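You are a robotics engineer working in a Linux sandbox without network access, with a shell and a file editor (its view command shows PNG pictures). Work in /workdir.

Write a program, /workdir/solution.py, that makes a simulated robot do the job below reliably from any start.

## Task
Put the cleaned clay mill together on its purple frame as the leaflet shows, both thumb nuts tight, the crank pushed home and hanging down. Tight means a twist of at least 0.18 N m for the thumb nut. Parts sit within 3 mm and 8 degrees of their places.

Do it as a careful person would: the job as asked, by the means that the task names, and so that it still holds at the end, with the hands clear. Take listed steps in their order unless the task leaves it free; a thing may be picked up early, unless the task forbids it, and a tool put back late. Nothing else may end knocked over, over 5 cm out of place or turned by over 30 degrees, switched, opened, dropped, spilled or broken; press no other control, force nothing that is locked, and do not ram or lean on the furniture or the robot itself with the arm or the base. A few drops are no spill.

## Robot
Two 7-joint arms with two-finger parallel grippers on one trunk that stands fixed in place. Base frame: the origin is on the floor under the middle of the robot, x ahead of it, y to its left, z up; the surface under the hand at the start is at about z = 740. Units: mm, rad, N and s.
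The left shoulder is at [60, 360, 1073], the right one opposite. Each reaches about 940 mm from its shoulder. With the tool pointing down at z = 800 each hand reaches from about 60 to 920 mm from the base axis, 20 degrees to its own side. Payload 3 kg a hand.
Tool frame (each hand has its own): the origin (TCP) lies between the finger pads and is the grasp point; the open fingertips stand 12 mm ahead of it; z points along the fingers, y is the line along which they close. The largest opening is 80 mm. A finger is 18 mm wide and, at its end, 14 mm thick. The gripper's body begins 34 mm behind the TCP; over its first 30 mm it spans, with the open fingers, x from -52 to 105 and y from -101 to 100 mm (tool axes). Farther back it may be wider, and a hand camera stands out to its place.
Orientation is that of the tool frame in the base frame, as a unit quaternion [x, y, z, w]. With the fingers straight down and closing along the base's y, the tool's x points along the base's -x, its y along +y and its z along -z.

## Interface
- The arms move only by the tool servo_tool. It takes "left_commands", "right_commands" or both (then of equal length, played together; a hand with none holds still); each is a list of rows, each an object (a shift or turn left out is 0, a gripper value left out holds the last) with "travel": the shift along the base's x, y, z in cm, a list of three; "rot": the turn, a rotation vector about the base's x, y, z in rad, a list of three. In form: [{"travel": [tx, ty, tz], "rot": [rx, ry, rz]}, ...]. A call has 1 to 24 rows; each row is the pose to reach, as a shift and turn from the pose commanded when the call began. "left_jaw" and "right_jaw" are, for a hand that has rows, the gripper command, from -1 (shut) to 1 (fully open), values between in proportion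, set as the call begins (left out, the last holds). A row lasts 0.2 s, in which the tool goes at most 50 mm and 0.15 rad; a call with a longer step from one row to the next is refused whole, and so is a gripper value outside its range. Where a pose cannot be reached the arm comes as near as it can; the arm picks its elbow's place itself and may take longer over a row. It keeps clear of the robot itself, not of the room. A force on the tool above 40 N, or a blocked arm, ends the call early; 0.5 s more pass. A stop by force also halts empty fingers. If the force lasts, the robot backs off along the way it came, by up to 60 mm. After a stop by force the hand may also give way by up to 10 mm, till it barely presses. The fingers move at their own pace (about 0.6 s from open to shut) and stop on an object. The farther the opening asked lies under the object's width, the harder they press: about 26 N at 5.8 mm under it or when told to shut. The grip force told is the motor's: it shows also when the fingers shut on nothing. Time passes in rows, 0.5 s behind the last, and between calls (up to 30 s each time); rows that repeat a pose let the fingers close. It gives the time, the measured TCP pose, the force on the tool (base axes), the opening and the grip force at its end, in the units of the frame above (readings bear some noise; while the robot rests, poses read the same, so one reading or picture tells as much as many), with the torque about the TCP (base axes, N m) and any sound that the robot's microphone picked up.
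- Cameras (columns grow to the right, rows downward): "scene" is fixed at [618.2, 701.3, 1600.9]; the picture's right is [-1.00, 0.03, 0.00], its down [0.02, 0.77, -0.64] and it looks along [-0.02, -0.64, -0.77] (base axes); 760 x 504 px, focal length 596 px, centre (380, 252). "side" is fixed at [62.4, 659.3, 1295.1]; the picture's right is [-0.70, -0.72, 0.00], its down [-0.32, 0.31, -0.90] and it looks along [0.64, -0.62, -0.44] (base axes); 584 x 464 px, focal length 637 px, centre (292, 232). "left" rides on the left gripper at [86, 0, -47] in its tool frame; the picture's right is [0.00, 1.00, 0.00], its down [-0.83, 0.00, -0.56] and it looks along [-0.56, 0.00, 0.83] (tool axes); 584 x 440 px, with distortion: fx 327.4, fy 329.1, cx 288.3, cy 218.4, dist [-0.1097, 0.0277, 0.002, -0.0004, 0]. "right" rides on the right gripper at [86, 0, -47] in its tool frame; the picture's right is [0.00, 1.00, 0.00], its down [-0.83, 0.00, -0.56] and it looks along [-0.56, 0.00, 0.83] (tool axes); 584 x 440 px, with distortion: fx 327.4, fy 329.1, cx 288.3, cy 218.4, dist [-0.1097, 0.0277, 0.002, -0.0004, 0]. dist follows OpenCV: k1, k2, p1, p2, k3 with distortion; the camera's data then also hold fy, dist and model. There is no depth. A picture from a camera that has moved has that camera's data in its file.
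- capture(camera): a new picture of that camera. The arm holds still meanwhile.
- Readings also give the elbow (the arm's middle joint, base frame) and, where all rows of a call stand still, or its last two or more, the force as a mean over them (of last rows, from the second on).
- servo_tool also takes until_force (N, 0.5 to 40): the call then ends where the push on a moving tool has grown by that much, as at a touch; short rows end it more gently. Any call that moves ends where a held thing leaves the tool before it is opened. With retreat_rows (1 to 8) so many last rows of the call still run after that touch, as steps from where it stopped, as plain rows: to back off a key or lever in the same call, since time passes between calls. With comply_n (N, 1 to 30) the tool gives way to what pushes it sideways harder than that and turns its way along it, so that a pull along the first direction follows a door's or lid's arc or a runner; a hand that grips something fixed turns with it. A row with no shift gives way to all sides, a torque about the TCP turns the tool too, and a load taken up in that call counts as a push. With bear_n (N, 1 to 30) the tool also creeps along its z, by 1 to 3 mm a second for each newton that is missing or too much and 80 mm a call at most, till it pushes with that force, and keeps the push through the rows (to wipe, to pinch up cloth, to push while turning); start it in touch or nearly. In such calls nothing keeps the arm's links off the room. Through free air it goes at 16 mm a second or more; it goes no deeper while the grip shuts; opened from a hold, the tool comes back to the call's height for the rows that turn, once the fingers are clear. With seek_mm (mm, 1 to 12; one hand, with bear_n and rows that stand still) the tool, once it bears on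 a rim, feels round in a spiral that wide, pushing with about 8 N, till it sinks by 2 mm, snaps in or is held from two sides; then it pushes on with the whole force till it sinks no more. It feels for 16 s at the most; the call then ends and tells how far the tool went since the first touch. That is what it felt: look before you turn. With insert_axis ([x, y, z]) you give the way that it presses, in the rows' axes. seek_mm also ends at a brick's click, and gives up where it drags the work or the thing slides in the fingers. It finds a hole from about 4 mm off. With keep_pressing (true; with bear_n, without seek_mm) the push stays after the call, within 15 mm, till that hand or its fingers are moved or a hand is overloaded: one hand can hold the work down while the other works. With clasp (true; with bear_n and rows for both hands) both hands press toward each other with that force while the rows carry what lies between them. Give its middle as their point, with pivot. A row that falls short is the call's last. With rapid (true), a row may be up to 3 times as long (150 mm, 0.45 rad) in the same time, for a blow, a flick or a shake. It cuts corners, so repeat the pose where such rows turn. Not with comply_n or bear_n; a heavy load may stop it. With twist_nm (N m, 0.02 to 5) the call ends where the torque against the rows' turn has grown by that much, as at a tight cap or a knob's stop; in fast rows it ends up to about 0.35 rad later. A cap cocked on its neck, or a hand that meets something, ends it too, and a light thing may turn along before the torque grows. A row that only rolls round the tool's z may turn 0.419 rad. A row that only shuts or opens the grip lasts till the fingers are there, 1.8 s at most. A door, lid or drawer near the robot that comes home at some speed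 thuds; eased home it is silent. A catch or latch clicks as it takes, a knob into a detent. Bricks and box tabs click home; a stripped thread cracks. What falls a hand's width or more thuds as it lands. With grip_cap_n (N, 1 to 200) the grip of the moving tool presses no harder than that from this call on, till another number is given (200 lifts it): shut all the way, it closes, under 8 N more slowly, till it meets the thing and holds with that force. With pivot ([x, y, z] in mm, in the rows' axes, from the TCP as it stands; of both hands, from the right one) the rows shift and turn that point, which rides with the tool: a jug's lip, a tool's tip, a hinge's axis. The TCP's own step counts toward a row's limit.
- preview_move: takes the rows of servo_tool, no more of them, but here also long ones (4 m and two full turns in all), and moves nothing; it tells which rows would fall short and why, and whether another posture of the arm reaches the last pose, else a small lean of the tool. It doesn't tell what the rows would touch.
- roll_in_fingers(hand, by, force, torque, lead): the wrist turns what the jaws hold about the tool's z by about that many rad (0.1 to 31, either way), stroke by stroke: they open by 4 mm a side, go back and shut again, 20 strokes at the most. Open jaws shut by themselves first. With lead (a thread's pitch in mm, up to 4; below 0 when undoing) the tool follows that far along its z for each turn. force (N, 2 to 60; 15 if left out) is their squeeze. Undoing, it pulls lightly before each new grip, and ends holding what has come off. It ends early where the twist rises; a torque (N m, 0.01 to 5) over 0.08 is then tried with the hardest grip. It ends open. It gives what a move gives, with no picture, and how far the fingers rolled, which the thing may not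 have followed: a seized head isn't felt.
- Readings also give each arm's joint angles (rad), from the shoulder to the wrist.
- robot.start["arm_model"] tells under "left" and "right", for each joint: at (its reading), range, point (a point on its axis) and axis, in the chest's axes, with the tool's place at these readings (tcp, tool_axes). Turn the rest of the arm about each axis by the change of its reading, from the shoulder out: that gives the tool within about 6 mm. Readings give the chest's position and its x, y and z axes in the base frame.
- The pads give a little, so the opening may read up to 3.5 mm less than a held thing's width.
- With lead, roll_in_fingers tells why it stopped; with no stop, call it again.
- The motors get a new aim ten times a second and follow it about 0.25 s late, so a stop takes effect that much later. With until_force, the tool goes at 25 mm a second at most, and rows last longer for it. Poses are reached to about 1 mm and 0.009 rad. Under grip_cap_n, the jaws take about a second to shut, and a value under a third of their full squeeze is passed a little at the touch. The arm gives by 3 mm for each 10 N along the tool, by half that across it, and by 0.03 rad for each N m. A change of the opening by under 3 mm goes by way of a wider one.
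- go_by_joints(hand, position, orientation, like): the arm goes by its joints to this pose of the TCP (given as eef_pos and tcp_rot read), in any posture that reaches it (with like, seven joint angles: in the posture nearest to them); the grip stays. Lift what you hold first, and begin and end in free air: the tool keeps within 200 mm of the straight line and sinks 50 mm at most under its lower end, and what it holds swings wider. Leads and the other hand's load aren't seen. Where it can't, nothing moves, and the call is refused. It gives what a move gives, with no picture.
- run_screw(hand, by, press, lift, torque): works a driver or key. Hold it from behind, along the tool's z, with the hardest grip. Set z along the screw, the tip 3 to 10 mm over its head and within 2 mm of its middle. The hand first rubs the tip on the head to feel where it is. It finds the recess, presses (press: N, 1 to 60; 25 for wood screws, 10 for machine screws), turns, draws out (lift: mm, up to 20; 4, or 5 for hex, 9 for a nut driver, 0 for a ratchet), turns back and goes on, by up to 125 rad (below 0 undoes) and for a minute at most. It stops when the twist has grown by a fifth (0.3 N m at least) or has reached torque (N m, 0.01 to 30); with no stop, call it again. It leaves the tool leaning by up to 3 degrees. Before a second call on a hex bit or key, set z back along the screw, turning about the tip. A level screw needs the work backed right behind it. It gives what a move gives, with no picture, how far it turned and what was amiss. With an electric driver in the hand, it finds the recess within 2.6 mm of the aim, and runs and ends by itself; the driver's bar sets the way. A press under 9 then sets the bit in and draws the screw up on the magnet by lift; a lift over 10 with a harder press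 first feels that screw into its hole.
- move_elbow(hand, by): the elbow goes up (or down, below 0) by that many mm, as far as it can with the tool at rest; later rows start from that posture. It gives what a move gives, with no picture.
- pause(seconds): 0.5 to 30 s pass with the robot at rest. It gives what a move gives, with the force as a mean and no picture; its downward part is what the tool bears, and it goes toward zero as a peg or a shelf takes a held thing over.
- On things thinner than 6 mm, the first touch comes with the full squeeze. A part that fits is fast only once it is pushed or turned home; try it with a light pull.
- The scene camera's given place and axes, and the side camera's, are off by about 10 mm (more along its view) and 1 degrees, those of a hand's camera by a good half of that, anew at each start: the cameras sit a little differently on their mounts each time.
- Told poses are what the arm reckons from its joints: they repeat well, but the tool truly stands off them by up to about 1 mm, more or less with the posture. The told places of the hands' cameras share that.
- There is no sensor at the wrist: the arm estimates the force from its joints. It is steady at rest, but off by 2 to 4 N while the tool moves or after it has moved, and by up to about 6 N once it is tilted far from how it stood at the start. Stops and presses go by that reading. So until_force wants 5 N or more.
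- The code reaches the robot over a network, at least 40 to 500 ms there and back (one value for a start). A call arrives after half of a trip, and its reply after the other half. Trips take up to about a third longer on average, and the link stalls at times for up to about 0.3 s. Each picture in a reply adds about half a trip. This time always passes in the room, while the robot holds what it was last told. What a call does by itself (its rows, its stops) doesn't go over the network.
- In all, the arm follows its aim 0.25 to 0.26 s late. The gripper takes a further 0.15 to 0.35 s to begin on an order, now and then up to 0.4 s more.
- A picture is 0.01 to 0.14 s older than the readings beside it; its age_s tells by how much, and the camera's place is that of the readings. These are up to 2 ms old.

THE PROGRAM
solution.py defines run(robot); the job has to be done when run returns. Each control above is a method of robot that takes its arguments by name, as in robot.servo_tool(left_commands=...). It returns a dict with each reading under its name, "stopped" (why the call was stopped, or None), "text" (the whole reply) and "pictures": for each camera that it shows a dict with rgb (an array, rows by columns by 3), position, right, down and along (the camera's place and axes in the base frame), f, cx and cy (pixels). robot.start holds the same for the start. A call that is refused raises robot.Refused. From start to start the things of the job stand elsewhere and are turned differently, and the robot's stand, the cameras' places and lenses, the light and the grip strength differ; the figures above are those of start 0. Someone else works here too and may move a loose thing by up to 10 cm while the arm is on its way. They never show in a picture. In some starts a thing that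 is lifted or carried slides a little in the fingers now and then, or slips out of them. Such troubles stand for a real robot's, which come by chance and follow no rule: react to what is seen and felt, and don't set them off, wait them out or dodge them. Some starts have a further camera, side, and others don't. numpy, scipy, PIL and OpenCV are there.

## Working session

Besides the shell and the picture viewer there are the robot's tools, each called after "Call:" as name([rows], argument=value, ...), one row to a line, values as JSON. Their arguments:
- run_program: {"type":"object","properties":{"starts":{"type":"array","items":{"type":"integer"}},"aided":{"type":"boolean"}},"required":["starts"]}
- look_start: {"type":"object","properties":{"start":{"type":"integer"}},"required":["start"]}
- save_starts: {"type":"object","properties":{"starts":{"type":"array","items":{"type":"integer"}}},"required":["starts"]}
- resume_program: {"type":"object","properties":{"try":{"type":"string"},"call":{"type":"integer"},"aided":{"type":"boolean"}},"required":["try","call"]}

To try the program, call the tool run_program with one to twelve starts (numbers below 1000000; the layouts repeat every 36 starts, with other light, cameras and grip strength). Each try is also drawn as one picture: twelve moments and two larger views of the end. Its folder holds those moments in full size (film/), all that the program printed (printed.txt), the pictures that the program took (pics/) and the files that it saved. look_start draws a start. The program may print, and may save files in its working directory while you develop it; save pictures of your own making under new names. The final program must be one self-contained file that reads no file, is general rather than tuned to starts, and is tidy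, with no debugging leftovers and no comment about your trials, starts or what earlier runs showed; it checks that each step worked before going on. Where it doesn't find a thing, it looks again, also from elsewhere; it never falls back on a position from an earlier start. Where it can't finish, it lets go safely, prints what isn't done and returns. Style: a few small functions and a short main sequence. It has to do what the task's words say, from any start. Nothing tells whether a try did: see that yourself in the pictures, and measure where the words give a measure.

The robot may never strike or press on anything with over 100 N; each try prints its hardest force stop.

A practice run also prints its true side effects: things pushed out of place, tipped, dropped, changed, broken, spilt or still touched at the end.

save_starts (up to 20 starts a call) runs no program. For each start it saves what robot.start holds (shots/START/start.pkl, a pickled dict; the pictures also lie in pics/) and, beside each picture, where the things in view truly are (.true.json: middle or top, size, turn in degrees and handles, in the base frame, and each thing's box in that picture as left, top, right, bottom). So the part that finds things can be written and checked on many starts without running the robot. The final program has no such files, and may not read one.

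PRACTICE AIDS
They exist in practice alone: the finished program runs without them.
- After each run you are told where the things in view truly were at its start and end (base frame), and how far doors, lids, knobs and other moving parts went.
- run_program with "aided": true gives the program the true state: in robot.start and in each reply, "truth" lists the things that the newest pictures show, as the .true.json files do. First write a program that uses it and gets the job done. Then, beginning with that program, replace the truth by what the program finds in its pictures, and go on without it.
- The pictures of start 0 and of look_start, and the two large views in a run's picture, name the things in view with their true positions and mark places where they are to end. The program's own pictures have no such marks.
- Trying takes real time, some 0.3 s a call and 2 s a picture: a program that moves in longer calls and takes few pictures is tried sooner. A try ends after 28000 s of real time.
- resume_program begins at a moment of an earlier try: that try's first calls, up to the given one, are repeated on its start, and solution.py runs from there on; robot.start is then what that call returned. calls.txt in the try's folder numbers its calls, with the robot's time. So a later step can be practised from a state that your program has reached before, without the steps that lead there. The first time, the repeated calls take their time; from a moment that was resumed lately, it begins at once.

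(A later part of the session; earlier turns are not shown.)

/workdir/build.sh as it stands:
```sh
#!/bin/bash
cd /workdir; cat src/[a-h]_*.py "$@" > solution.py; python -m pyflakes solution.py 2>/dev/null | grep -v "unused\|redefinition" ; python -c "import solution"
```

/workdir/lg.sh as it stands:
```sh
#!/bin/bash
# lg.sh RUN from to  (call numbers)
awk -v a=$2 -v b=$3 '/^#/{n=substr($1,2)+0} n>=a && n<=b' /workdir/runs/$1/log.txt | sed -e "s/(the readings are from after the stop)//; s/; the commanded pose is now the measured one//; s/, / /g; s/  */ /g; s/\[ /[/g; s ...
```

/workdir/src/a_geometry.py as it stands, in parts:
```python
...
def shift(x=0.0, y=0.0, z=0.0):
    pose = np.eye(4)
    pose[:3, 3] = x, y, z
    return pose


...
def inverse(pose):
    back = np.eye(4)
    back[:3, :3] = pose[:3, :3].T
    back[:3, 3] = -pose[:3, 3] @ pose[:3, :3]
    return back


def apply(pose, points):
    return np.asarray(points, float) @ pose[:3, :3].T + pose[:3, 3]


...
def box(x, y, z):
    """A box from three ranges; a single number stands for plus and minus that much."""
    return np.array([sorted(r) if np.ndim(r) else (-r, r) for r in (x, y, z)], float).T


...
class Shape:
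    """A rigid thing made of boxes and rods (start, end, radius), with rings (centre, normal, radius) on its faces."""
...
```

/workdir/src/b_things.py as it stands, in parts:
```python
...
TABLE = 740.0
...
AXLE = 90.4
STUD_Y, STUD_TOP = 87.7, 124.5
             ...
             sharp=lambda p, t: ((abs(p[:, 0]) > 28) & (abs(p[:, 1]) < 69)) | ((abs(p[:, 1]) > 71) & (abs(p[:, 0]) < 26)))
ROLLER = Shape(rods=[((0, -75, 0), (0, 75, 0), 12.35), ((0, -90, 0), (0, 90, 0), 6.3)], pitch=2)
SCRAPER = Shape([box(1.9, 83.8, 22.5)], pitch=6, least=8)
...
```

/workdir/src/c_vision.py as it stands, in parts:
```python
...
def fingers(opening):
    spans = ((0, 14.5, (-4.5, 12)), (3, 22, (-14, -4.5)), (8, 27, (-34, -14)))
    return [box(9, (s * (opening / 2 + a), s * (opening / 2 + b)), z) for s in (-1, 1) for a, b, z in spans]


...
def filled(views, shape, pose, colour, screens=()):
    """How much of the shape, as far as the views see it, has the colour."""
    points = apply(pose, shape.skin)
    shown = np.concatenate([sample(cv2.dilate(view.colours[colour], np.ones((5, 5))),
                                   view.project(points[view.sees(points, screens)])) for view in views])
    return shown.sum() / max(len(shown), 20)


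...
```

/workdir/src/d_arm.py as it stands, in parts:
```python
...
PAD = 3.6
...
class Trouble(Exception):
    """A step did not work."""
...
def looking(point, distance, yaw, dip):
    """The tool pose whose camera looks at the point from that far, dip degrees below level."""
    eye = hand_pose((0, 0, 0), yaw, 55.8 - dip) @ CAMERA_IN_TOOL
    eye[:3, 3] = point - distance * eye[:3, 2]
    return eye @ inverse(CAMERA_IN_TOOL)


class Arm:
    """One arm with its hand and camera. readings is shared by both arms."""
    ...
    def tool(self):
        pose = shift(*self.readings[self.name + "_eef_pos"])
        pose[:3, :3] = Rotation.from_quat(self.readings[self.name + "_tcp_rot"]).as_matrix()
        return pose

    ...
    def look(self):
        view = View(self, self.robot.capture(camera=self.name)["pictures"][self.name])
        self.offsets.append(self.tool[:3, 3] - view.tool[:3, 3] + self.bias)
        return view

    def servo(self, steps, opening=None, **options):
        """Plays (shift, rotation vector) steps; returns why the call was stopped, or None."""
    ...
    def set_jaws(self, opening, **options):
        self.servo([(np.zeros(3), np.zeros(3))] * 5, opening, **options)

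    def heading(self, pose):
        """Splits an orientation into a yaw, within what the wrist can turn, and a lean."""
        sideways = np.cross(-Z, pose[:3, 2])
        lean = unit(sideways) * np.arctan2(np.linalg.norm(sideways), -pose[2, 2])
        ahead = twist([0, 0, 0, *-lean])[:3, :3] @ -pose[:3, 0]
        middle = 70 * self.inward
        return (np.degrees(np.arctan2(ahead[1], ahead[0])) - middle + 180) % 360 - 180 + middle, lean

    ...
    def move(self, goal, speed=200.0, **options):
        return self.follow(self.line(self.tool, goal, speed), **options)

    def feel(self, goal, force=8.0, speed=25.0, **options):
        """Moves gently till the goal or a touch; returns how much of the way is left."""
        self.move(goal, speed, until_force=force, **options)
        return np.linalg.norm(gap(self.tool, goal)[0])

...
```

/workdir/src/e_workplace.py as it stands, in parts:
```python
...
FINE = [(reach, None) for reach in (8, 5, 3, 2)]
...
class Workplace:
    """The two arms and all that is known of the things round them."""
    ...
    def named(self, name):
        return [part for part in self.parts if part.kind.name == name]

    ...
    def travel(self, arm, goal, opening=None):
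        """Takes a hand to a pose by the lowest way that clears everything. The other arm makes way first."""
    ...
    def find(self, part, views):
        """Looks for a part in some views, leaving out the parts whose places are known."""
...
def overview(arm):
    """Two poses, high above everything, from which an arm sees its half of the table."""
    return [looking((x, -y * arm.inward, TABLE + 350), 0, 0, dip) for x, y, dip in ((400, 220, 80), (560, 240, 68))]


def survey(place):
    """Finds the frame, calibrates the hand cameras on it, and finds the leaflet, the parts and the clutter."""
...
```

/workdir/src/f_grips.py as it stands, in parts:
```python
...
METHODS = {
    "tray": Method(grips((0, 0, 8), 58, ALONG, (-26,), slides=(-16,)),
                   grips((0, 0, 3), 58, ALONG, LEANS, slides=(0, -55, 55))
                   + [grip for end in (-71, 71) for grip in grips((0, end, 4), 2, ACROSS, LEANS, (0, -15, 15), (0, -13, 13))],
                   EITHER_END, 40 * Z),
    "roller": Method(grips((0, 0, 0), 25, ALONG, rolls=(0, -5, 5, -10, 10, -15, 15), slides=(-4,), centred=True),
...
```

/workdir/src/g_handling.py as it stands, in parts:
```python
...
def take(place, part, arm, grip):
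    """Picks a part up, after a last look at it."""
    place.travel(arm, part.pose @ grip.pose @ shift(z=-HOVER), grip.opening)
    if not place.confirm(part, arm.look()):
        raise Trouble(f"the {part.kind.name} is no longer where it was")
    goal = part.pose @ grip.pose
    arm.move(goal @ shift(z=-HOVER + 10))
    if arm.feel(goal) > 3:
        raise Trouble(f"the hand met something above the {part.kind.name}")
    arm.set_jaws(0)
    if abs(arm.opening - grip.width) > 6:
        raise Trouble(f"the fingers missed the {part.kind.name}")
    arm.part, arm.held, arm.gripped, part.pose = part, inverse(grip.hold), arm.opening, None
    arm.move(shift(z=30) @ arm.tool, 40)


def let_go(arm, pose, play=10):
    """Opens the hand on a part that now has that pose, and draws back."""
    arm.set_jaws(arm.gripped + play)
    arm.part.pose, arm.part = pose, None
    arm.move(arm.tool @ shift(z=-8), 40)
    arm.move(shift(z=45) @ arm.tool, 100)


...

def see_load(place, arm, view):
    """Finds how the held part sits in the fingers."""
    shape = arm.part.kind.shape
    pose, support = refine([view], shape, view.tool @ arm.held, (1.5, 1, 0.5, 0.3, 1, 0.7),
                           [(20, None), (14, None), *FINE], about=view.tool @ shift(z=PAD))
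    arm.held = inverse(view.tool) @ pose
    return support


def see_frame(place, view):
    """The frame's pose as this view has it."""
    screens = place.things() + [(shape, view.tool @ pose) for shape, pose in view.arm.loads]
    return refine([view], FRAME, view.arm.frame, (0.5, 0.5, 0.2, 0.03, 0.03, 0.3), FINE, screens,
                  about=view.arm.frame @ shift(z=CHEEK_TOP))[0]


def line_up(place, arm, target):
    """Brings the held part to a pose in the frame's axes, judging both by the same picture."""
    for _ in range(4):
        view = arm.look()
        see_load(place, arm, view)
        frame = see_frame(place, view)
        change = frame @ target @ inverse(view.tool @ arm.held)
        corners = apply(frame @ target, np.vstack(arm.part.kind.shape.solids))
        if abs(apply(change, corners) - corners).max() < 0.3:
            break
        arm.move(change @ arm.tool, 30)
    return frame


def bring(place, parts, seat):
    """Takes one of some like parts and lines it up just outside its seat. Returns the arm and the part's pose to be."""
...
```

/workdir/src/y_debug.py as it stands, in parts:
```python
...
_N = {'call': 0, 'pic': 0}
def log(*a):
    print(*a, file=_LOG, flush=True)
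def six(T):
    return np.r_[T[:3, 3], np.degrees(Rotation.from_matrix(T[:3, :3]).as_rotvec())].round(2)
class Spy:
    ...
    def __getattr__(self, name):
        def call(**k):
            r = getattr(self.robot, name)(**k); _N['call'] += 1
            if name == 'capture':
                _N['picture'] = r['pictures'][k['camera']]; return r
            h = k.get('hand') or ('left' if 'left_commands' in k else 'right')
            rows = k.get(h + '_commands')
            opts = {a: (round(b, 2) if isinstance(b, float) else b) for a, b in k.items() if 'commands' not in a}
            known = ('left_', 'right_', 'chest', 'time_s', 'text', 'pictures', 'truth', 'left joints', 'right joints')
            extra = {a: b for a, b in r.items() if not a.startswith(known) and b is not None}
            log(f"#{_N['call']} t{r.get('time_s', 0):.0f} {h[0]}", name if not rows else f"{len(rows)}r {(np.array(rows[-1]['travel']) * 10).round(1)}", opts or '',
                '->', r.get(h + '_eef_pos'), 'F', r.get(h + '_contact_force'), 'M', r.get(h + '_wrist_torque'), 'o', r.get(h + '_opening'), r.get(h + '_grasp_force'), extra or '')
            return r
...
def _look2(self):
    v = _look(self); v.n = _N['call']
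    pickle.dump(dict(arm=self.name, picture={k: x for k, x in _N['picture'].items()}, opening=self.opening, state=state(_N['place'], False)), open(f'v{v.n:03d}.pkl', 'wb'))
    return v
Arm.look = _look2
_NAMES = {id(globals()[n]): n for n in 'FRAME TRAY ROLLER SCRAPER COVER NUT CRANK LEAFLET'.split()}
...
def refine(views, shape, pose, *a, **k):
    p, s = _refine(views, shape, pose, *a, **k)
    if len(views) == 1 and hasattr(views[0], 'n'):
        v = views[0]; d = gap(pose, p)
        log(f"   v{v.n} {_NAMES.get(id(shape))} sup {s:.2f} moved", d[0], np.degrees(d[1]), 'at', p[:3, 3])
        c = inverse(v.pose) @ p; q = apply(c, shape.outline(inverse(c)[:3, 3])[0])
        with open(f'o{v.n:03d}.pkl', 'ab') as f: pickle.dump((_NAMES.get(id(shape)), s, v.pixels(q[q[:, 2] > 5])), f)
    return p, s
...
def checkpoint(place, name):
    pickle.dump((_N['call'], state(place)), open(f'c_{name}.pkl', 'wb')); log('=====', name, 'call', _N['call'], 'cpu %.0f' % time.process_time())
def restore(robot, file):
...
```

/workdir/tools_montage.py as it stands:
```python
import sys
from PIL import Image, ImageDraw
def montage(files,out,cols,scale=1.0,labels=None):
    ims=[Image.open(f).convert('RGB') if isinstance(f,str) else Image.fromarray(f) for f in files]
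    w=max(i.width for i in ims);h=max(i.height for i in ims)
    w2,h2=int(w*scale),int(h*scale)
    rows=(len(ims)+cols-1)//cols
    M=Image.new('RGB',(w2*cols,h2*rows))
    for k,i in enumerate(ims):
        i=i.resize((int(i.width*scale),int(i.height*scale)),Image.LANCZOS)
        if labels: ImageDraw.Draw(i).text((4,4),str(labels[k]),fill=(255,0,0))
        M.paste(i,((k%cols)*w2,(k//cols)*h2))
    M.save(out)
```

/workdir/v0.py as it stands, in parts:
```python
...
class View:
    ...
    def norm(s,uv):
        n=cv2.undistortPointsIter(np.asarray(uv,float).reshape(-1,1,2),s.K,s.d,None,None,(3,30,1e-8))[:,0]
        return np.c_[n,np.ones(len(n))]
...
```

Call:
resume_program(try="008_start0", call=167)

```text
start 0: the program ran to its end; ended at 442 s after 24 calls; force stops 0; side effects: none; picture: runs/009_start0/film.png
truly, at the start (base frame, mm): steel roller middle [652.0, 289.0, 763.0], turned -170.0 degrees; scraper plate middle [551.0, 271.0, 771.0], turned -80.0 degrees; bearing cover middle [930.0, -205.0, 745.0], turned -131.0 degrees; steel roller middle [708.0, 298.0, 763.0], turned 10.0 degrees; scraper plate middle [595.0, 278.0, 771.0], turned -80.0 degrees; bearing cover middle [508.0, 57.0, 745.0], turned 123.0 degrees; catch tray middle [825.0, -174.0, 749.0], turned -88.0 degrees; crank handle middle [583.0, -164.0, 749.0], turned -87.0 degrees; thumb nut middle [698.0, -183.0, 748.0], turned -123.0 degrees; thumb nut middle [667.0, -237.0, 748.0], turned 81.0 degrees; drying rest middle [630.0, 285.0, 750.0], turned -80.0 degrees; black daisy bead middle [625.0, -417.0, 759.0], turned 127.0 degrees; pink round bead middle [685.0, -394.0, 756.0], turned -159.0 degrees; pen blank middle [795.0, -405.0, 822.0],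 turned -90.0 degrees; yellow drum bead middle [685.0, -440.0, 757.0], turned 164.0 degrees; silver end cap middle [625.0, -463.0, 756.0], turned 90.0 degrees
truly, at the end (base frame, mm): steel roller middle [718.0, -1.0, 831.0], turned 0.0 degrees; scraper plate middle [663.0, -20.0, 819.0], turned -90.0 degrees; bearing cover middle [930.0, -205.0, 745.0], turned -131.0 degrees; steel roller middle [692.0, 0.0, 831.0], turned -180.0 degrees; scraper plate middle [747.0, -23.0, 820.0], turned -90.0 degrees; bearing cover middle [705.0, 88.0, 851.0], turned 90.0 degrees; catch tray middle [705.0, -1.0, 755.0], turned -90.0 degrees; crank handle middle [583.0, -164.0, 749.0], turned -87.0 degrees; thumb nut middle [698.0, -183.0, 748.0], turned -123.0 degrees; thumb nut middle [705.0, 88.0, 864.0], turned 88.0 degrees; leaflet middle [888.0, 144.0, 873.0], turned -82.0 degrees; drying rest middle [630.0, 285.0, 750.0], turned -80.0 degrees
right left 5.9
['time_s: 298.5', 'fingers rolled: 6.301', 'strokes: 3'] [704.6  88.5 877.2]
['time_s: 364.1', 'fingers rolled: 16.93', 'strokes: 6'] [705.4  89.1 875.1]
['time_s: 437.0', 'fingers rolled: 14.783', 'strokes: 7', 'stopped: the twist at the wrist rose to the torque asked for'] [704.8  88.4 872.5]
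```

```bash
cd /workdir && cat runs/009_start0/log.txt | cut -c1-330; python show.py 009_start0 168-200 c=4 s=.7
```

```text
#168 t252 l 22r [-303.8  382.8  136.3]  -> [400.1, 470.1, 1050.2] F [1.4, -1.4, 1.6] M [0.1, 0.29, -0.03] o 28.4 0.0 
#169 t256 r 14r [ 266.5  232.8 -240. ] {'right_jaw': -0.05} -> [666.4, -237.3, 810.2] F [0.7, 0.6, -0.2] M [0.03, -0.26, 0.01] o 38.2 0.0 
   v170 NUT sup 0.76 moved [-0.61  0.06 -0.  ] [0. 0. 0.] at [ 666.17 -237.03  747.92]
#171 t257 r 2r [-0.2  0.3 -9.7]  -> [666.6, -236.9, 801.1] F [-0.8, 0.6, 0.4] M [-0.12, -0.13, -0.1] o 38.2 0.0 
#172 t260 r 11r [ -0.4  -0.1 -45.6] {'until_force': 8.0} -> [666.2, -237.2, 754.8] F [-0.4, 0.0, 1.3] M [0.18, -0.33, 0.01] o 38.2 0.0 
#173 t262 r 5r [0. 0. 0.] {'right_jaw': -1.0} -> [666.2, -237.2, 755.0] F [0.5, 0.1, 1.1] M [0.08, -0.08, -0.02] o 25.6 26.0 
#174 t263 r 5r [ 0.  0. 30.]  -> [666.0, -237.2, 785.3] F [-1.8, -0.3, 0.7] M [0.01, -0.4, 0.05] o 25.6 25.8 
   v175 NUT sup 0.70 moved [ 0.64 -0.49  0.1 ] [0.32 0.56 0.  ] at [ 666.49 -237.88  777.5 ]
#176 t267 r 14r [ 38.  325.1 106.8]  -> [704.0, 88.1, 892.4] F [-0.8, -0.7, -0.2] M [0.11, -0.23, -0.22] o 25.6 25.8 
   v177 NUT sup 0.79 moved [ 0.07 -0.03 -0.02] [-0.02  0.9  -0.  ] at [705.07  87.91 884.51]
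   v177 FRAME sup 0.96 moved [-0.05  0.28  0.  ] [-0.01 -0.    0.1 ] at [704.8    0.44 739.99]
#178 t268 r 3r [-0.5  0.2 -7.9]  -> [703.6, 88.3, 884.0] F [-1.4, 0.1, 0.2] M [-0.01, -0.28, -0.13] o 25.6 26.0 
   v179 NUT sup 0.81 moved [-0.08  0.01  0.04] [-0.01  0.21  0.  ] at [704.53  88.23 876.53]
   v179 FRAME sup 0.95 moved [0.07 0.3  0.04] [-0.01  0.    0.18] at [704.92   0.46 740.03]
#180 t270 r 10r [  0.   0. -13.] {'until_force': 6} -> [703.7, 88.4, 876.9] F [0.1, 1.6, 0.9] M [-0.09, -0.06, 0.02] o 25.6 26.1 {'stopped': "stopped in row 7 (right hand): the force on the tool changed by as much as was asked; the commanded pose now lies on the row's line, as far along as the tool got", 'stopped in row 7 (right
   v181 NUT sup 0.61 moved [ 0.2  -0.03 -0.24] [0.   0.76 0.  ] at [704.99  88.15 869.24]
===== nuton call 181 cpu 2
#182 t298 r roll_in_fingers {'hand': 'right', 'by': 6.3, 'force': 15, 'torque': 0.25, 'lead': 1.0} -> [704.6, 88.5, 877.2] F [-0.7, 0.4, 0.4] M [-0.07, -0.22, -0.17] o 40.7 0.0 {'fingers rolled': 6.301, 'strokes': 3}
#184 t364 r roll_in_fingers {'hand': 'right', 'by': 31, 'force': 15, 'torque': 0.25, 'lead': 1.0} -> [705.4, 89.1, 875.1] F [-0.7, 0.3, 0.1] M [-0.16, -0.06, -0.05] o 40.7 0.1 {'fingers rolled': 16.93, 'strokes': 6}
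#186 t437 r roll_in_fingers {'hand': 'right', 'by': 31, 'force': 15, 'torque': 0.25, 'lead': 1.0} -> [704.8, 88.4, 872.5] F [-0.9, 0.3, -0.5] M [-0.06, -0.23, -0.01] o 40.7 0.0 {'stopped': 'the twist at the wrist rose to the torque asked for', 'fingers rolled': 14.783, 'strokes': 7}
#188 t439 r 5r [0. 0. 0.] {'right_jaw': -0.18} -> [704.8, 88.4, 872.5] F [-0.5, 0.3, -0.6] M [-0.05, -0.19, 0.01] o 32.8 0.1 
#189 t440 r 2r [-0.3  0.1  8. ]  -> [704.8, 88.3, 879.7] F [-1.0, 0.6, 0.6] M [-0.05, -0.21, -0.11] o 32.8 0.1 
#190 t442 r 4r [ 0.  0. 45.]  -> [704.4, 88.1, 925.4] F [-0.6, -0.1, 0.1] M [0.15, -0.15, -0.1] o 32.8 0.1 
```

View /workdir/tmp/a.png

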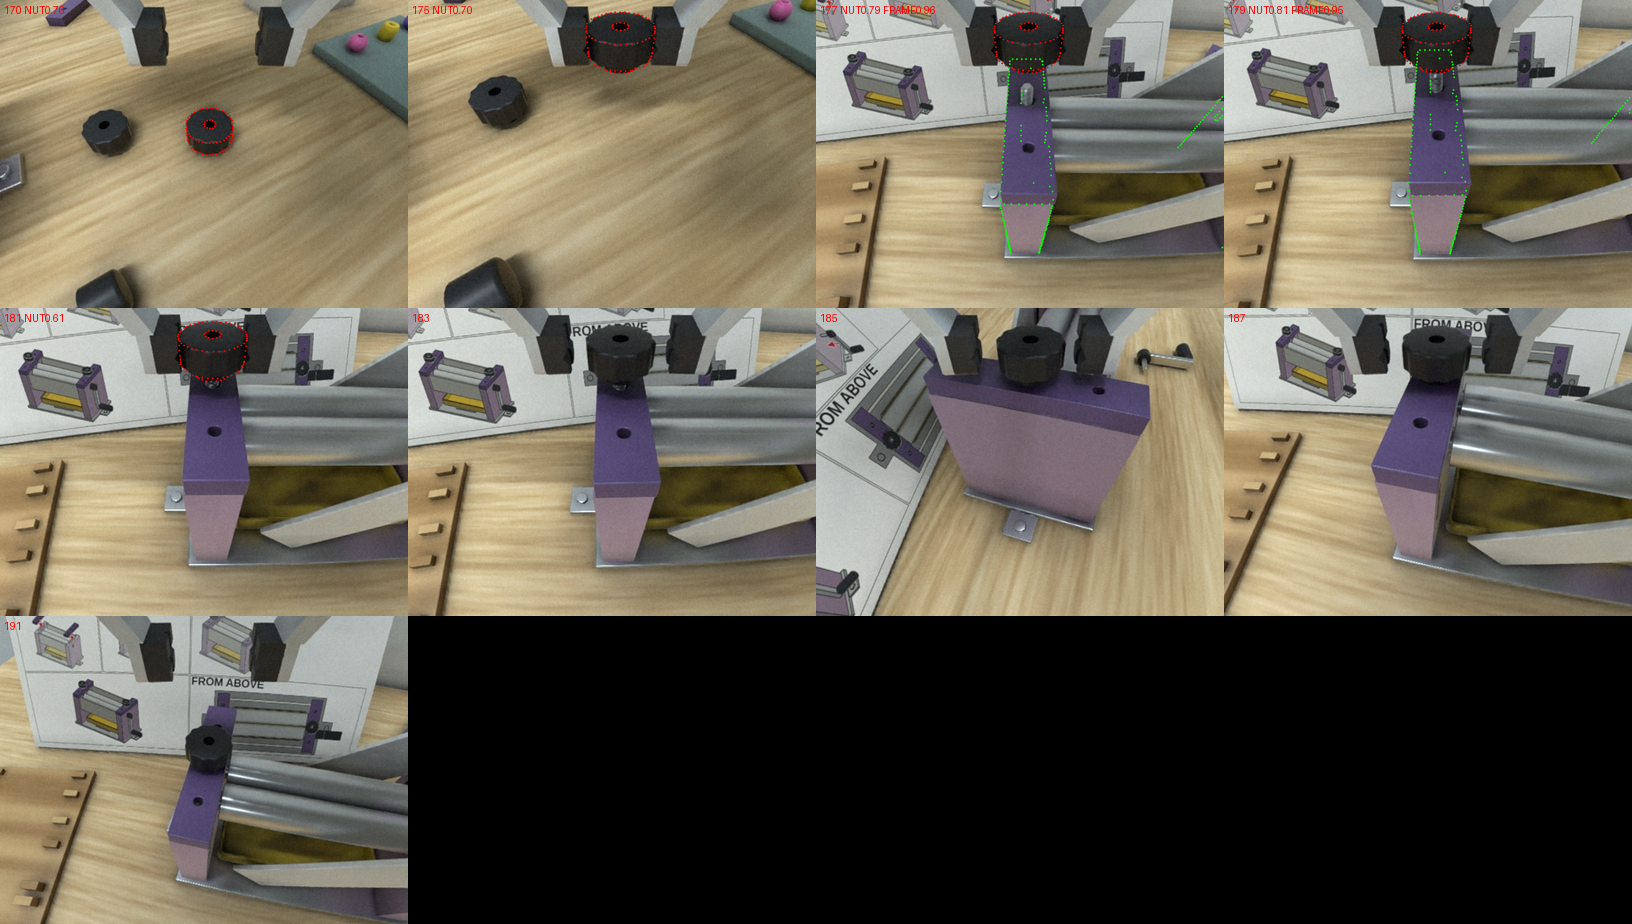

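```bash
cd /workdir && tail -8 runs/009_start0/calls.txt; cat > src/z_try.py <<'E'


def run(robot):
    robot = Spy(robot)
    place = restore(robot, '/workdir/runs/009_start0/c_nuton.pkl')
    arm = place.arms[1]
    def nut():
        r = robot.capture(camera='right'); t = r['truth']; t = t['things'] if isinstance(t, dict) else t
        return [(x['centre'][2], x['yaw']) for x in t if x['name'] == 'thumb nut' and x['centre'][2] > 800]
    def say(tag):
        r = arm.readings
        print(tag, 'yaw %.1f' % arm.heading(arm.tool)[0], 'Mz', r['right_wrist_torque'][2], 'o', arm.opening, nut(), r.get('stopped'), [l for l in r['text'].split('\n') if 'sound' in l or 'rolled' in l])
    say('start')
    arm.set_jaws(0); say('shut')
    for k in range(4):
        arm.servo([(np.zeros(3), 0.04 * Z)] * 3); say('undo')
    for k in range(14):
        arm.servo([(np.zeros(3), -0.04 * Z)] * 3); say('do')
    arm.set_jaws(40); say('open')
E
./build.sh src/y_debug.py src/z_try.py
```

```text
184 364.1 s roll_in_fingers
185 364.2 s capture
186 437.0 s roll_in_fingers
187 437.1 s capture
188 439.1 s servo_tool
189 440.1 s servo_tool
190 441.5 s servo_tool
191 441.5 s capture
```

Call:
resume_program(try="009_start0", call=186, aided=true)

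```text
start 0: the program ran to its end; ended at 465 s after 41 calls; force stops 0; side effects: none; picture: runs/010_start0/film.png
truly, at the start (base frame, mm): steel roller middle [652.0, 289.0, 763.0], turned -170.0 degrees; scraper plate middle [551.0, 271.0, 771.0], turned -80.0 degrees; bearing cover middle [930.0, -205.0, 745.0], turned -131.0 degrees; steel roller middle [708.0, 298.0, 763.0], turned 10.0 degrees; scraper plate middle [595.0, 278.0, 771.0], turned -80.0 degrees; bearing cover middle [508.0, 57.0, 745.0], turned 123.0 degrees; catch tray middle [825.0, -174.0, 749.0], turned -88.0 degrees; crank handle middle [583.0, -164.0, 749.0], turned -87.0 degrees; thumb nut middle [698.0, -183.0, 748.0], turned -123.0 degrees; thumb nut middle [667.0, -237.0, 748.0], turned 81.0 degrees; drying rest middle [630.0, 285.0, 750.0], turned -80.0 degrees; black daisy bead middle [625.0, -417.0, 759.0], turned 127.0 degrees; pink round bead middle [685.0, -394.0, 756.0], turned -159.0 degrees; pen blank middle [795.0, -405.0, 822.0], turned -90.0 degrees; yellow drum bead middle [685.0, -440.0, 757.0], turned 164.0 degrees; silver end cap middle [625.0, -463.0, 756.0], turned 90.0 degrees
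truly, at the end (base frame, mm): steel roller middle [718.0, -1.0, 831.0], turned 0.0 degrees; scraper plate middle [663.0, -20.0, 819.0], turned -90.0 degrees; bearing cover middle [930.0, -205.0, 745.0], turned -131.0 degrees; steel roller middle [692.0, 0.0, 831.0], turned -180.0 degrees; scraper plate middle [747.0, -23.0, 820.0], turned -90.0 degrees; bearing cover middle [705.0, 88.0, 851.0], turned 90.0 degrees; catch tray middle [705.0, -1.0, 755.0], turned -90.0 degrees; crank handle middle [583.0, -164.0, 749.0], turned -87.0 degrees; thumb nut middle [698.0, -183.0, 748.0], turned -123.0 degrees; thumb nut middle [705.0, 88.0, 864.0], turned 71.0 degrees; leaflet middle [888.0, 144.0, 873.0], turned -82.0 degrees; drying rest middle [630.0, 285.0, 750.0], turned -80.0 degrees
start yaw 11.9 Mz -0.01 o 40.7 [(864.0, 88.0)] the twist at the wrist rose to the torque asked for ['fingers rolled: 14.783']
shut yaw 12.1 Mz 0.16 o 26.5 [(864.0, 88.0)] None []
undo yaw 14.4 Mz 0.02 o 26.1 [(864.0, 88.0)] None []
undo yaw 16.7 Mz 0.05 o 25.7 [(864.0, 88.0)] None []
undo yaw 19.0 Mz 0.01 o 25.6 [(864.0, 88.0)] None []
undo yaw 20.9 Mz -0.18 o 25.6 [(864.0, 90.0)] None []
do yaw 19.2 Mz 0.07 o 25.6 [(864.0, 88.0)] None []
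do yaw 17.1 Mz 0.24 o 25.6 [(864.0, 86.0)] None []
do yaw 14.7 Mz 0.26 o 25.6 [(864.0, 84.0)] None []
do yaw 12.5 Mz 0.24 o 25.6 [(864.0, 82.0)] None []
do yaw 10.2 Mz 0.32 o 25.6 [(864.0, 80.0)] None []
do yaw 8.0 Mz 0.35 o 25.6 [(864.0, 77.0)] None []
do yaw 5.7 Mz 0.21 o 25.6 [(864.0, 75.0)] None []
do yaw 3.6 Mz 0.51 o 25.6 [(864.0, 74.0)] None []
do yaw 1.5 Mz 0.5 o 25.7 [(864.0, 73.0)] None []
do yaw -0.9 Mz 0.23 o 26.1 [(864.0, 72.0)] None []
do yaw -3.2 Mz 0.43 o 26.3 [(864.0, 72.0)] None []
do yaw -5.7 Mz 0.2 o 26.6 [(864.0, 72.0)] None []
do yaw -7.9 Mz 0.28 o 26.8 [(864.0, 71.0)] None []
do yaw -10.1 Mz 0.02 o 27.0 [(864.0, 71.0)] None []
open yaw -10.8 Mz 0.02 o 40.0 [(864.0, 71.0)] None []
```

```bash
cd /workdir && cat > src/z_try.py <<'E'


def run(robot):
    robot = Spy(robot)
    place = restore(robot, '/workdir/runs/009_start0/c_nuton.pkl'); _N['call'] = 191
    arm = place.arms[1]; arm.part.pose = arm.frame @ shift(0, STUD_Y, 123.6); arm.part = None
    for s in (1, -1):
        m = []
        for k in range(14):
            arm.servo([(np.zeros(3), s * 0.04 * Z)] * 3); m.append(arm.readings['right_wrist_torque'][2])
        print(s, m, np.mean(m))
    arm, seat = bring(place, place.named('crank'), shift(-13.5, -99.3, AXLE))
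    print(arm.name, six(inverse(arm.frame) @ arm.tool))
    checkpoint(place, 'crankup')
    other = place.arms[arm is place.arms[0]]
    other.move(looking(apply(other.frame, (-13, -110, 90)), 330, -20, 25)); other.look()
    for k in range(9):
        left = arm.feel(shift(0, 3, 0) @ arm.tool, 8, 10)
        print(k, left, arm.force, [l for l in arm.readings['text'].split('\n') if 'sound' in l])
        if k % 2 == 0: see_load(place, arm, arm.look()); other.look()
E
./build.sh src/y_debug.py src/z_try.py
```

```text
(no output)
```

Call:
resume_program(try="009_start0", call=191)

```text
start 0: the program crashed; ended at 478 s after 29 calls; force stops 1, the hardest at 42 N; side effects: none; picture: runs/011_start0/film.png
truly, at the start (base frame, mm): steel roller middle [652.0, 289.0, 763.0], turned -170.0 degrees; scraper plate middle [551.0, 271.0, 771.0], turned -80.0 degrees; bearing cover middle [930.0, -205.0, 745.0], turned -131.0 degrees; steel roller middle [708.0, 298.0, 763.0], turned 10.0 degrees; scraper plate middle [595.0, 278.0, 771.0], turned -80.0 degrees; bearing cover middle [508.0, 57.0, 745.0], turned 123.0 degrees; catch tray middle [825.0, -174.0, 749.0], turned -88.0 degrees; crank handle middle [583.0, -164.0, 749.0], turned -87.0 degrees; thumb nut middle [698.0, -183.0, 748.0], turned -123.0 degrees; thumb nut middle [667.0, -237.0, 748.0], turned 81.0 degrees; drying rest middle [630.0, 285.0, 750.0], turned -80.0 degrees; black daisy bead middle [625.0, -417.0, 759.0], turned 127.0 degrees; pink round bead middle [685.0, -394.0, 756.0], turned -159.0 degrees; pen blank middle [795.0, -405.0, 822.0], turned -90.0 degrees; yellow drum bead middle [685.0, -440.0, 757.0], turned 164.0 degrees; silver end cap middle [625.0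, -463.0, 756.0], turned 90.0 degrees
truly, at the end (base frame, mm): steel roller middle [718.0, -1.0, 831.0], turned 0.0 degrees; scraper plate middle [633.0, -59.0, 763.0], turned -117.0 degrees; bearing cover middle [930.0, -205.0, 745.0], turned -131.0 degrees; steel roller middle [692.0, 0.0, 831.0], turned -180.0 degrees; scraper plate middle [747.0, -23.0, 820.0], turned -90.0 degrees; bearing cover middle [705.0, 88.0, 851.0], turned 90.0 degrees; catch tray middle [706.0, -1.0, 755.0], turned -91.0 degrees; crank handle middle [583.0, -164.0, 749.0], turned -87.0 degrees; thumb nut middle [698.0, -183.0, 748.0], turned -123.0 degrees; thumb nut middle [705.0, 88.0, 864.0], turned 88.0 degrees; leaflet middle [888.0, 144.0, 873.0], turned -82.0 degrees; pink round bead middle [685.0, -394.0, 756.0], turned -159.0 degrees; black daisy bead middle [625.0, -417.0, 759.0], turned 127.0 degrees; drying rest middle [630.0, 285.0, 750.0], turned -80.0 degrees; pen blank middle [795.0, -405.0, 822.0], turned -90.0 degrees; yellow drum bead middle [685.0, -440.0, 757.0], turned 164.0 degrees
1 [0.02, -0.03, 0.03, 0.0, 0.1, -0.05, 0.06, 0.09, 0.0, -0.1, 0.04, 0.07, -0.07, -0.06] 0.0071428571428571435
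-1 [-0.01, -0.1, -0.13, -0.23, -0.05, -0.07, -0.02, -0.04, -0.17, 0.02, -0.01, -0.03, 0.03, 0.13] -0.048571428571428564
Traceback (most recent call last):
  File "solution.py", line 1055, in run
    arm, seat = bring(place, place.named('crank'), shift(-13.5, -99.3, AXLE))
                ~~~~~^^^^^^^^^^^^^^^^^^^^^^^^^^^^^^^^^^^^^^^^^^^^^^^^^^^^^^^^
  File "solution.py", line 977, in bring
    take(place, part, arm, grip)
    ~~~~^^^^^^^^^^^^^^^^^^^^^^^^
  File "solution.py", line 877, in take
    place.travel(arm, part.pose @ grip.pose @ shift(z=-HOVER), grip.opening)
    ~~~~~~~~~~~~^^^^^^^^^^^^^^^^^^^^^^^^^^^^^^^^^^^^^^^^^^^^^^^^^^^^^^^^^^^^
  File "solution.py", line 709, in travel
    raise Trouble(f"the {arm.name} arm was stopped on its way ({stopped})")
<run_path>.Trouble: the right arm was stopped on its way (stopped in row 10 (right hand): the force on the tool passed its limit at 42 N (the readings are from after the stop); the commanded pose is now the measured one)
```

```bash
cd /workdir && ./lg.sh 008_start0 168 200; python - <<'E'
import cv2
a=cv2.imread('runs/008_start0/film/11_278s.png'); print(a.shape)
f=cv2.imread('runs/008_start0/film.png'); print(f.shape)
cv2.imwrite('tmp/a.png',f[int(f.shape[0]*.58):])
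E
```

```text
#168 t256 l 22r [-303.7 382.9 136.1] -> [400.3 470.4 1049.9] F [1.2 -2.1 1.1] o 28.4 0.1 
#169 t262 r 23r [457.3 271.1 -241.2] {jaw: 0.04} -> [857.4 -199.3 808.9] F [-4.1 0.6 -0.7] o 41.2 0.1 
#170 t263 r 3r [22.1 13.5 -11.2] {jaw: 0.04} -> [879.3 -185.8 797.9] F [-5.9 1.1 0.0] o 41.2 0.0 
 v171 COVER sup 0.89 moved [1.08 0.23 -0.01] [0. 0. 0.18] at [929.54 -205.3 744.76]
#172 t264 r 2r [8.1 -2. -7.2] -> [888.0 -188.1 790.7] F [-4.8 1.3 0.0] o 41.2 0.1 
#173 t267 r 10r [30.4 -8.9 -31.3] {uf: 8.0} -> [918.5 -197.0 759.6] F [-5.1 0.4 -1.1] o 41.2 0.1 
#174 t269 r 5r [0. 0. 0.] {jaw: -1.0} -> [918.3 -196.9 760.4] F [-5.2 0.4 1.5] o 21.2 25.9 
#175 t271 r 5r [0. 0. 30.] -> [918.4 -196.3 789.5] F [-4.6 1.2 -1.1] o 21.2 25.7 
#176 t278 r 20r [-420.7 233.2 0.2] -> [656.8 -50.3 897.0] F [-3.6 0.1 -1.3] o 21.2 26.2 {stopped:  13 (right hand): the force on the tool passed its limit at 40 N  stops so far: 1 the hardest at 40 N stopped in row 13 (right hand)
(400, 640, 3)
(1000, 1280, 3)
```

View /workdir/tmp/a.png

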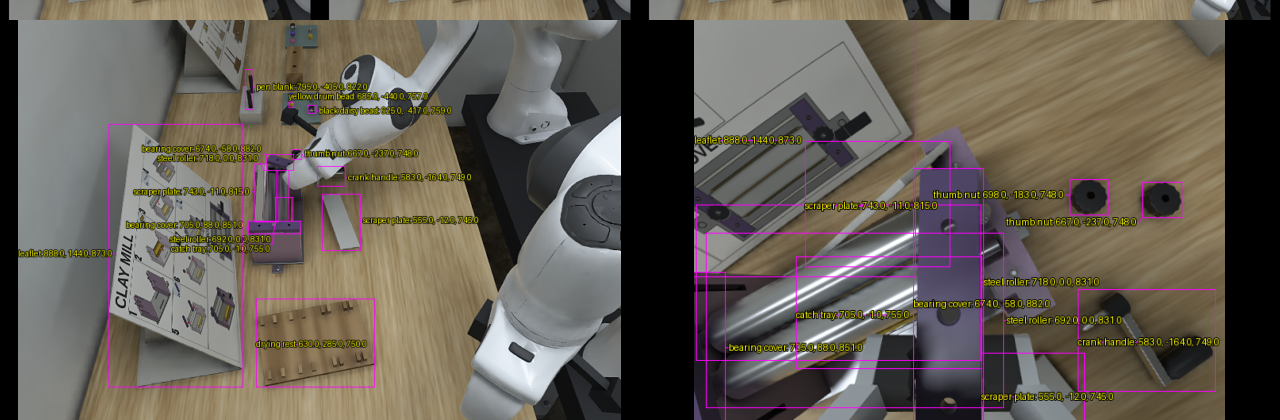

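```bash
cd /workdir && python show.py 008_start0 35 40 48 51 55 72 94 97 c=4 s=.72; grep -E "v(35|40|42|44|46|48|51|55) " runs/008_start0/log.txt | grep TRAY
```

```text
   v35 TRAY sup 0.53 moved [-0.06  1.49  0.04] [-0.    0.    0.09] at [ 824.58 -173.71  748.97]
   v40 TRAY sup 0.69 moved [ 0.59 -3.73 -0.41] [-2.53  0.02 -0.23] at [ 825.15 -176.63  778.49]
   v42 TRAY sup 0.94 moved [-0.66  3.51  2.38] [ 0.96 -0.08  0.27] at [704.09   3.36 804.59]
   v44 TRAY sup 0.95 moved [0.03 0.01 0.32] [-0.04 -0.03  0.09] at [704.33   0.33 795.62]
   v46 TRAY sup 0.95 moved [0.01 0.   0.11] [-0.02  0.01 -0.01] at [704.55   0.39 794.56]
   v48 TRAY sup 0.95 moved [0.01 0.   0.04] [-0.03 -0.    0.01] at [705.5    0.89 794.72]
   v51 TRAY sup 0.99 moved [ 0.04 -0.23 -0.48] [-0.21 -0.03  0.07] at [704.09   0.05 756.9 ]
   v55 TRAY sup 0.98 moved [-0.48 -0.27  3.02] [-0.08 -0.03  0.15] at [704.05   0.16 757.77]
```

View /workdir/tmp/a.png

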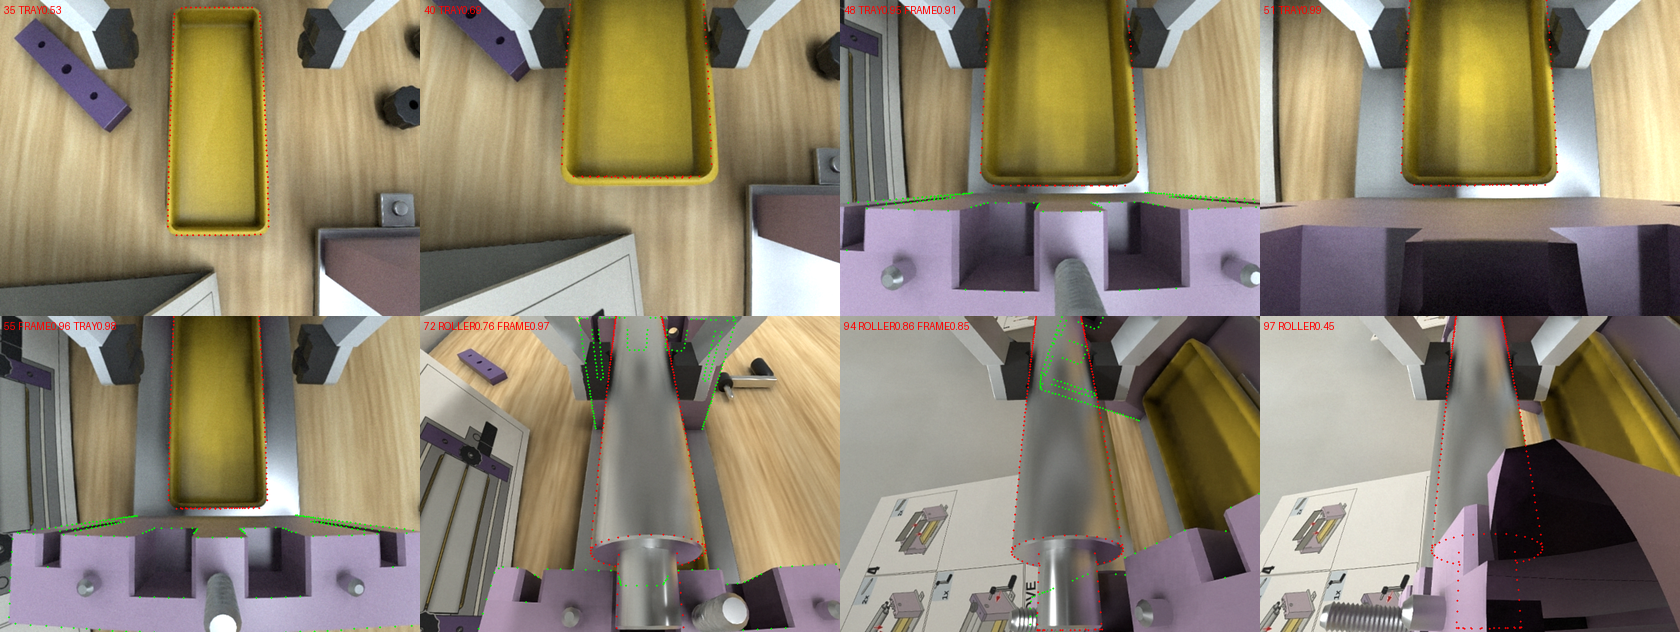

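```bash
cd /workdir && python - <<'E'
p='src/b_things.py'; s=open(p).read()
a=s.index("TRAY = "); b=s.index("ROLLER = ")
s=s[:a]+'''TRAY = Shape([box(28.8, 72.3, (-8.6, -7))] + [box((27 * s, 28.8 * s), 72.3, 8.6) for s in (-1, 1)]
             + [box(28.8, (70.5 * s, 72.3 * s), 8.6) for s in (-1, 1)],
             sharp=lambda p, t: ((abs(p[:, 0]) > 28) & (abs(p[:, 1]) < 69)) | ((abs(p[:, 1]) > 71) & (abs(p[:, 0]) < 26)))
'''+s[b:]
open(p,'w').write(s)

p='src/g_handling.py'; s=open(p).read()
a=s.index("def see_load"); b=s.index("def see_frame")
s=s[:a]+'''def see_load(place, arm, view):
    """Finds how the held part sits in the fingers."""
    kind, screens = arm.part.kind, place.screens()
    if arm.opening < 1.5:
        raise Trouble(f"the {kind.name} slipped out of the fingers")
    fits = [refine([view], kind.shape, view.tool @ arm.taken, (1.5, 1, 0.7, 0.3, 1, 0.7), coarse + FINE, screens,
                   about=view.tool @ shift(z=PAD))
            for coarse in ([], [(20, None), (14, None)], [(30, kind.colour), (14, kind.colour)])]
    pose, support = max(fits, key=lambda one: one[1])
    arm.held = inverse(view.tool) @ pose
    return support


'''+s[b:]
s=s.replace("arm.part, arm.held, arm.gripped, part.pose = part, inverse(grip.hold), arm.opening, None","arm.part, arm.gripped, part.pose = part, arm.opening, None\n    arm.held = arm.taken = inverse(grip.hold)")
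s=s.replace(".max() < 0.3:",".max() < 0.5:")
open(p,'w').write(s)

p='src/e_workplace.py'; s=open(p).read()
s+='''

def locate(place, part, near):
    """Looks for a part that is lost: round a point first, then all over the table."""
    arm, other = sorted(place.arms, key=lambda arm: arm.inward * near[1])
    spot = np.array([np.clip(near[0], 480, 780), near[1], TABLE])
    rounds = [[(arm, looking(spot, 380, yaw * arm.inward, dip)) for yaw, dip in ((10, 62), (80, 75))],
              [(one, pose) for one in (arm, other) for pose in overview(one)]]
    views = []
    for stands in rounds:
        for one, pose in stands:
            place.travel(one, pose, 80)
            views.append(one.look())
        if place.find(part, views):
            return
    raise Trouble(f"a {part.kind.name} is nowhere to be seen")
'''
open(p,'w').write(s)

p='src/y_debug.py'; s=open(p).read()
s=s.replace("_N['picture'] = r['pictures'][k['camera']]; return r","_N['picture'] = r['pictures'][k['camera']]; _N['truth'] = r.get('truth'); return r")
s=s.replace("opening=self.opening, state","opening=self.opening, truth=_N['truth'], state")
s=s.replace("""    return v
Arm.look""","""    t = _N['truth']; t = t['things'] if isinstance(t, dict) else t
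    if t and self.part:
        me = (self.tool @ self.taken)[:3, 3]
        c = [x for x in t if self.part.kind.name in x['name']]
        if c:
            x = min(c, key=lambda x: np.linalg.norm(x['centre'] - me))
            log(f"   v{v.n} TRUE {self.part.kind.name} in tool", ((x['centre'] - me) @ self.tool[:3, :3]).round(1), x['yaw'], x['tilt'], x['foot_top_z'])
    return v
Arm.look""")
s=s.replace("and b is not None}","and b is not None and not a.startswith('stopped in')}")
open(p,'w').write(s)
E
cat > src/z_try.py <<'E'


def inspect(place, arm, part, seat):
    place.travel(arm, looking(apply(arm.frame, (0, seat[1, 3], max(seat[2, 3], 50))), 230, 10 * arm.inward, 55), 80)
    view = arm.look(); due = see_frame(place, view) @ seat
    pose, support = refine([view], part.kind.shape, due, (1, 1, 1, 0.5, 0.5, 0.5), FINE[1:], place.screens(part))
    corners = np.vstack(part.kind.shape.solids)
    off = np.linalg.norm(apply(pose, corners) - apply(due, corners), axis=1).max()
    log('INSPECT', part.kind.name, 'sup %.2f off %.1f' % (support, off), 'filled %.2f' % filled([view], part.kind.shape, due, part.kind.colour, place.screens(part)))
    return support, off

SEATS=[('tray',shift(z=15)),('roller',shift(13.5,0,AXLE)),('roller',shift(-13.5,0,AXLE+1)),('scraper',shift(41.85,0,89)),('scraper',shift(-41.85,0,89)),
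 ('cover',shift(0,STUD_Y,110.6)),('cover',shift(0,-STUD_Y,110.6)),('nut',shift(0,STUD_Y,123.6)),('nut',shift(0,-STUD_Y,123.6))]
def run(robot):
    robot = Spy(robot)
    place = _N['place'] = Workplace(robot)
    out = []
    try:
        survey(place); checkpoint(place, 'survey'); done = []
        for k, (name, seat0) in enumerate(SEATS):
          for attempt in range(3):
            try:
                parts = [p for p in place.named(name) if p not in done]
                for p in parts:
                    if p.pose is None: locate(place, p, near)
                arm, seat = bring(place, parts, seat0)
                break
            except Trouble as t:
                out.append(f'[{_N["call"]} {t}]'[:170]); log('TROUBLE', t)
                arm = min(place.arms, key=lambda a: a.tool[2, 3]); near = arm.tool[:3, 3]
                arm.look()
                if arm.part and arm.opening > 1.5: raise
                arm.part = None; arm.set_jaws(max(arm.opening, 40)); arm.move(arm.tool @ shift(z=-40))
          else: raise Trouble('gave up')
          part = arm.part; done.append(part)
          left = arm.feel(shift(*-METHODS[name].entry) @ arm.tool, 7, 15)
          see_load(place, arm, arm.look())
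          if name == 'scraper': seat = shift(z=-6.2) @ seat
          if name == 'nut':
              for j in range(5):
                  r = robot.roll_in_fingers(hand=arm.name, by=31, force=15, torque=0.3, lead=1.0); arm.readings.update(r)
                  if r['stopped']: break
          let_go(arm, arm.frame @ seat, 7 if name != 'nut' else 14)
          s, off = inspect(place, arm, part, seat)
          out.append('%s/%s %.1f %.2f %.1f' % (name[:3], arm.name[0], left, s, off))
          checkpoint(place, f'{k}{name}')
          if s < 0.45 or off > 4: raise Trouble('not seated')
    except Trouble as t:
        out.append(f'END {_N["call"]} {t}'[:100])
    except Exception:
        out.append('CRASH ' + traceback.format_exc()[-200:]); log(traceback.format_exc())
    print('; '.join(out))
E
./build.sh src/y_debug.py src/z_try.py
```

```text
(no output)
```

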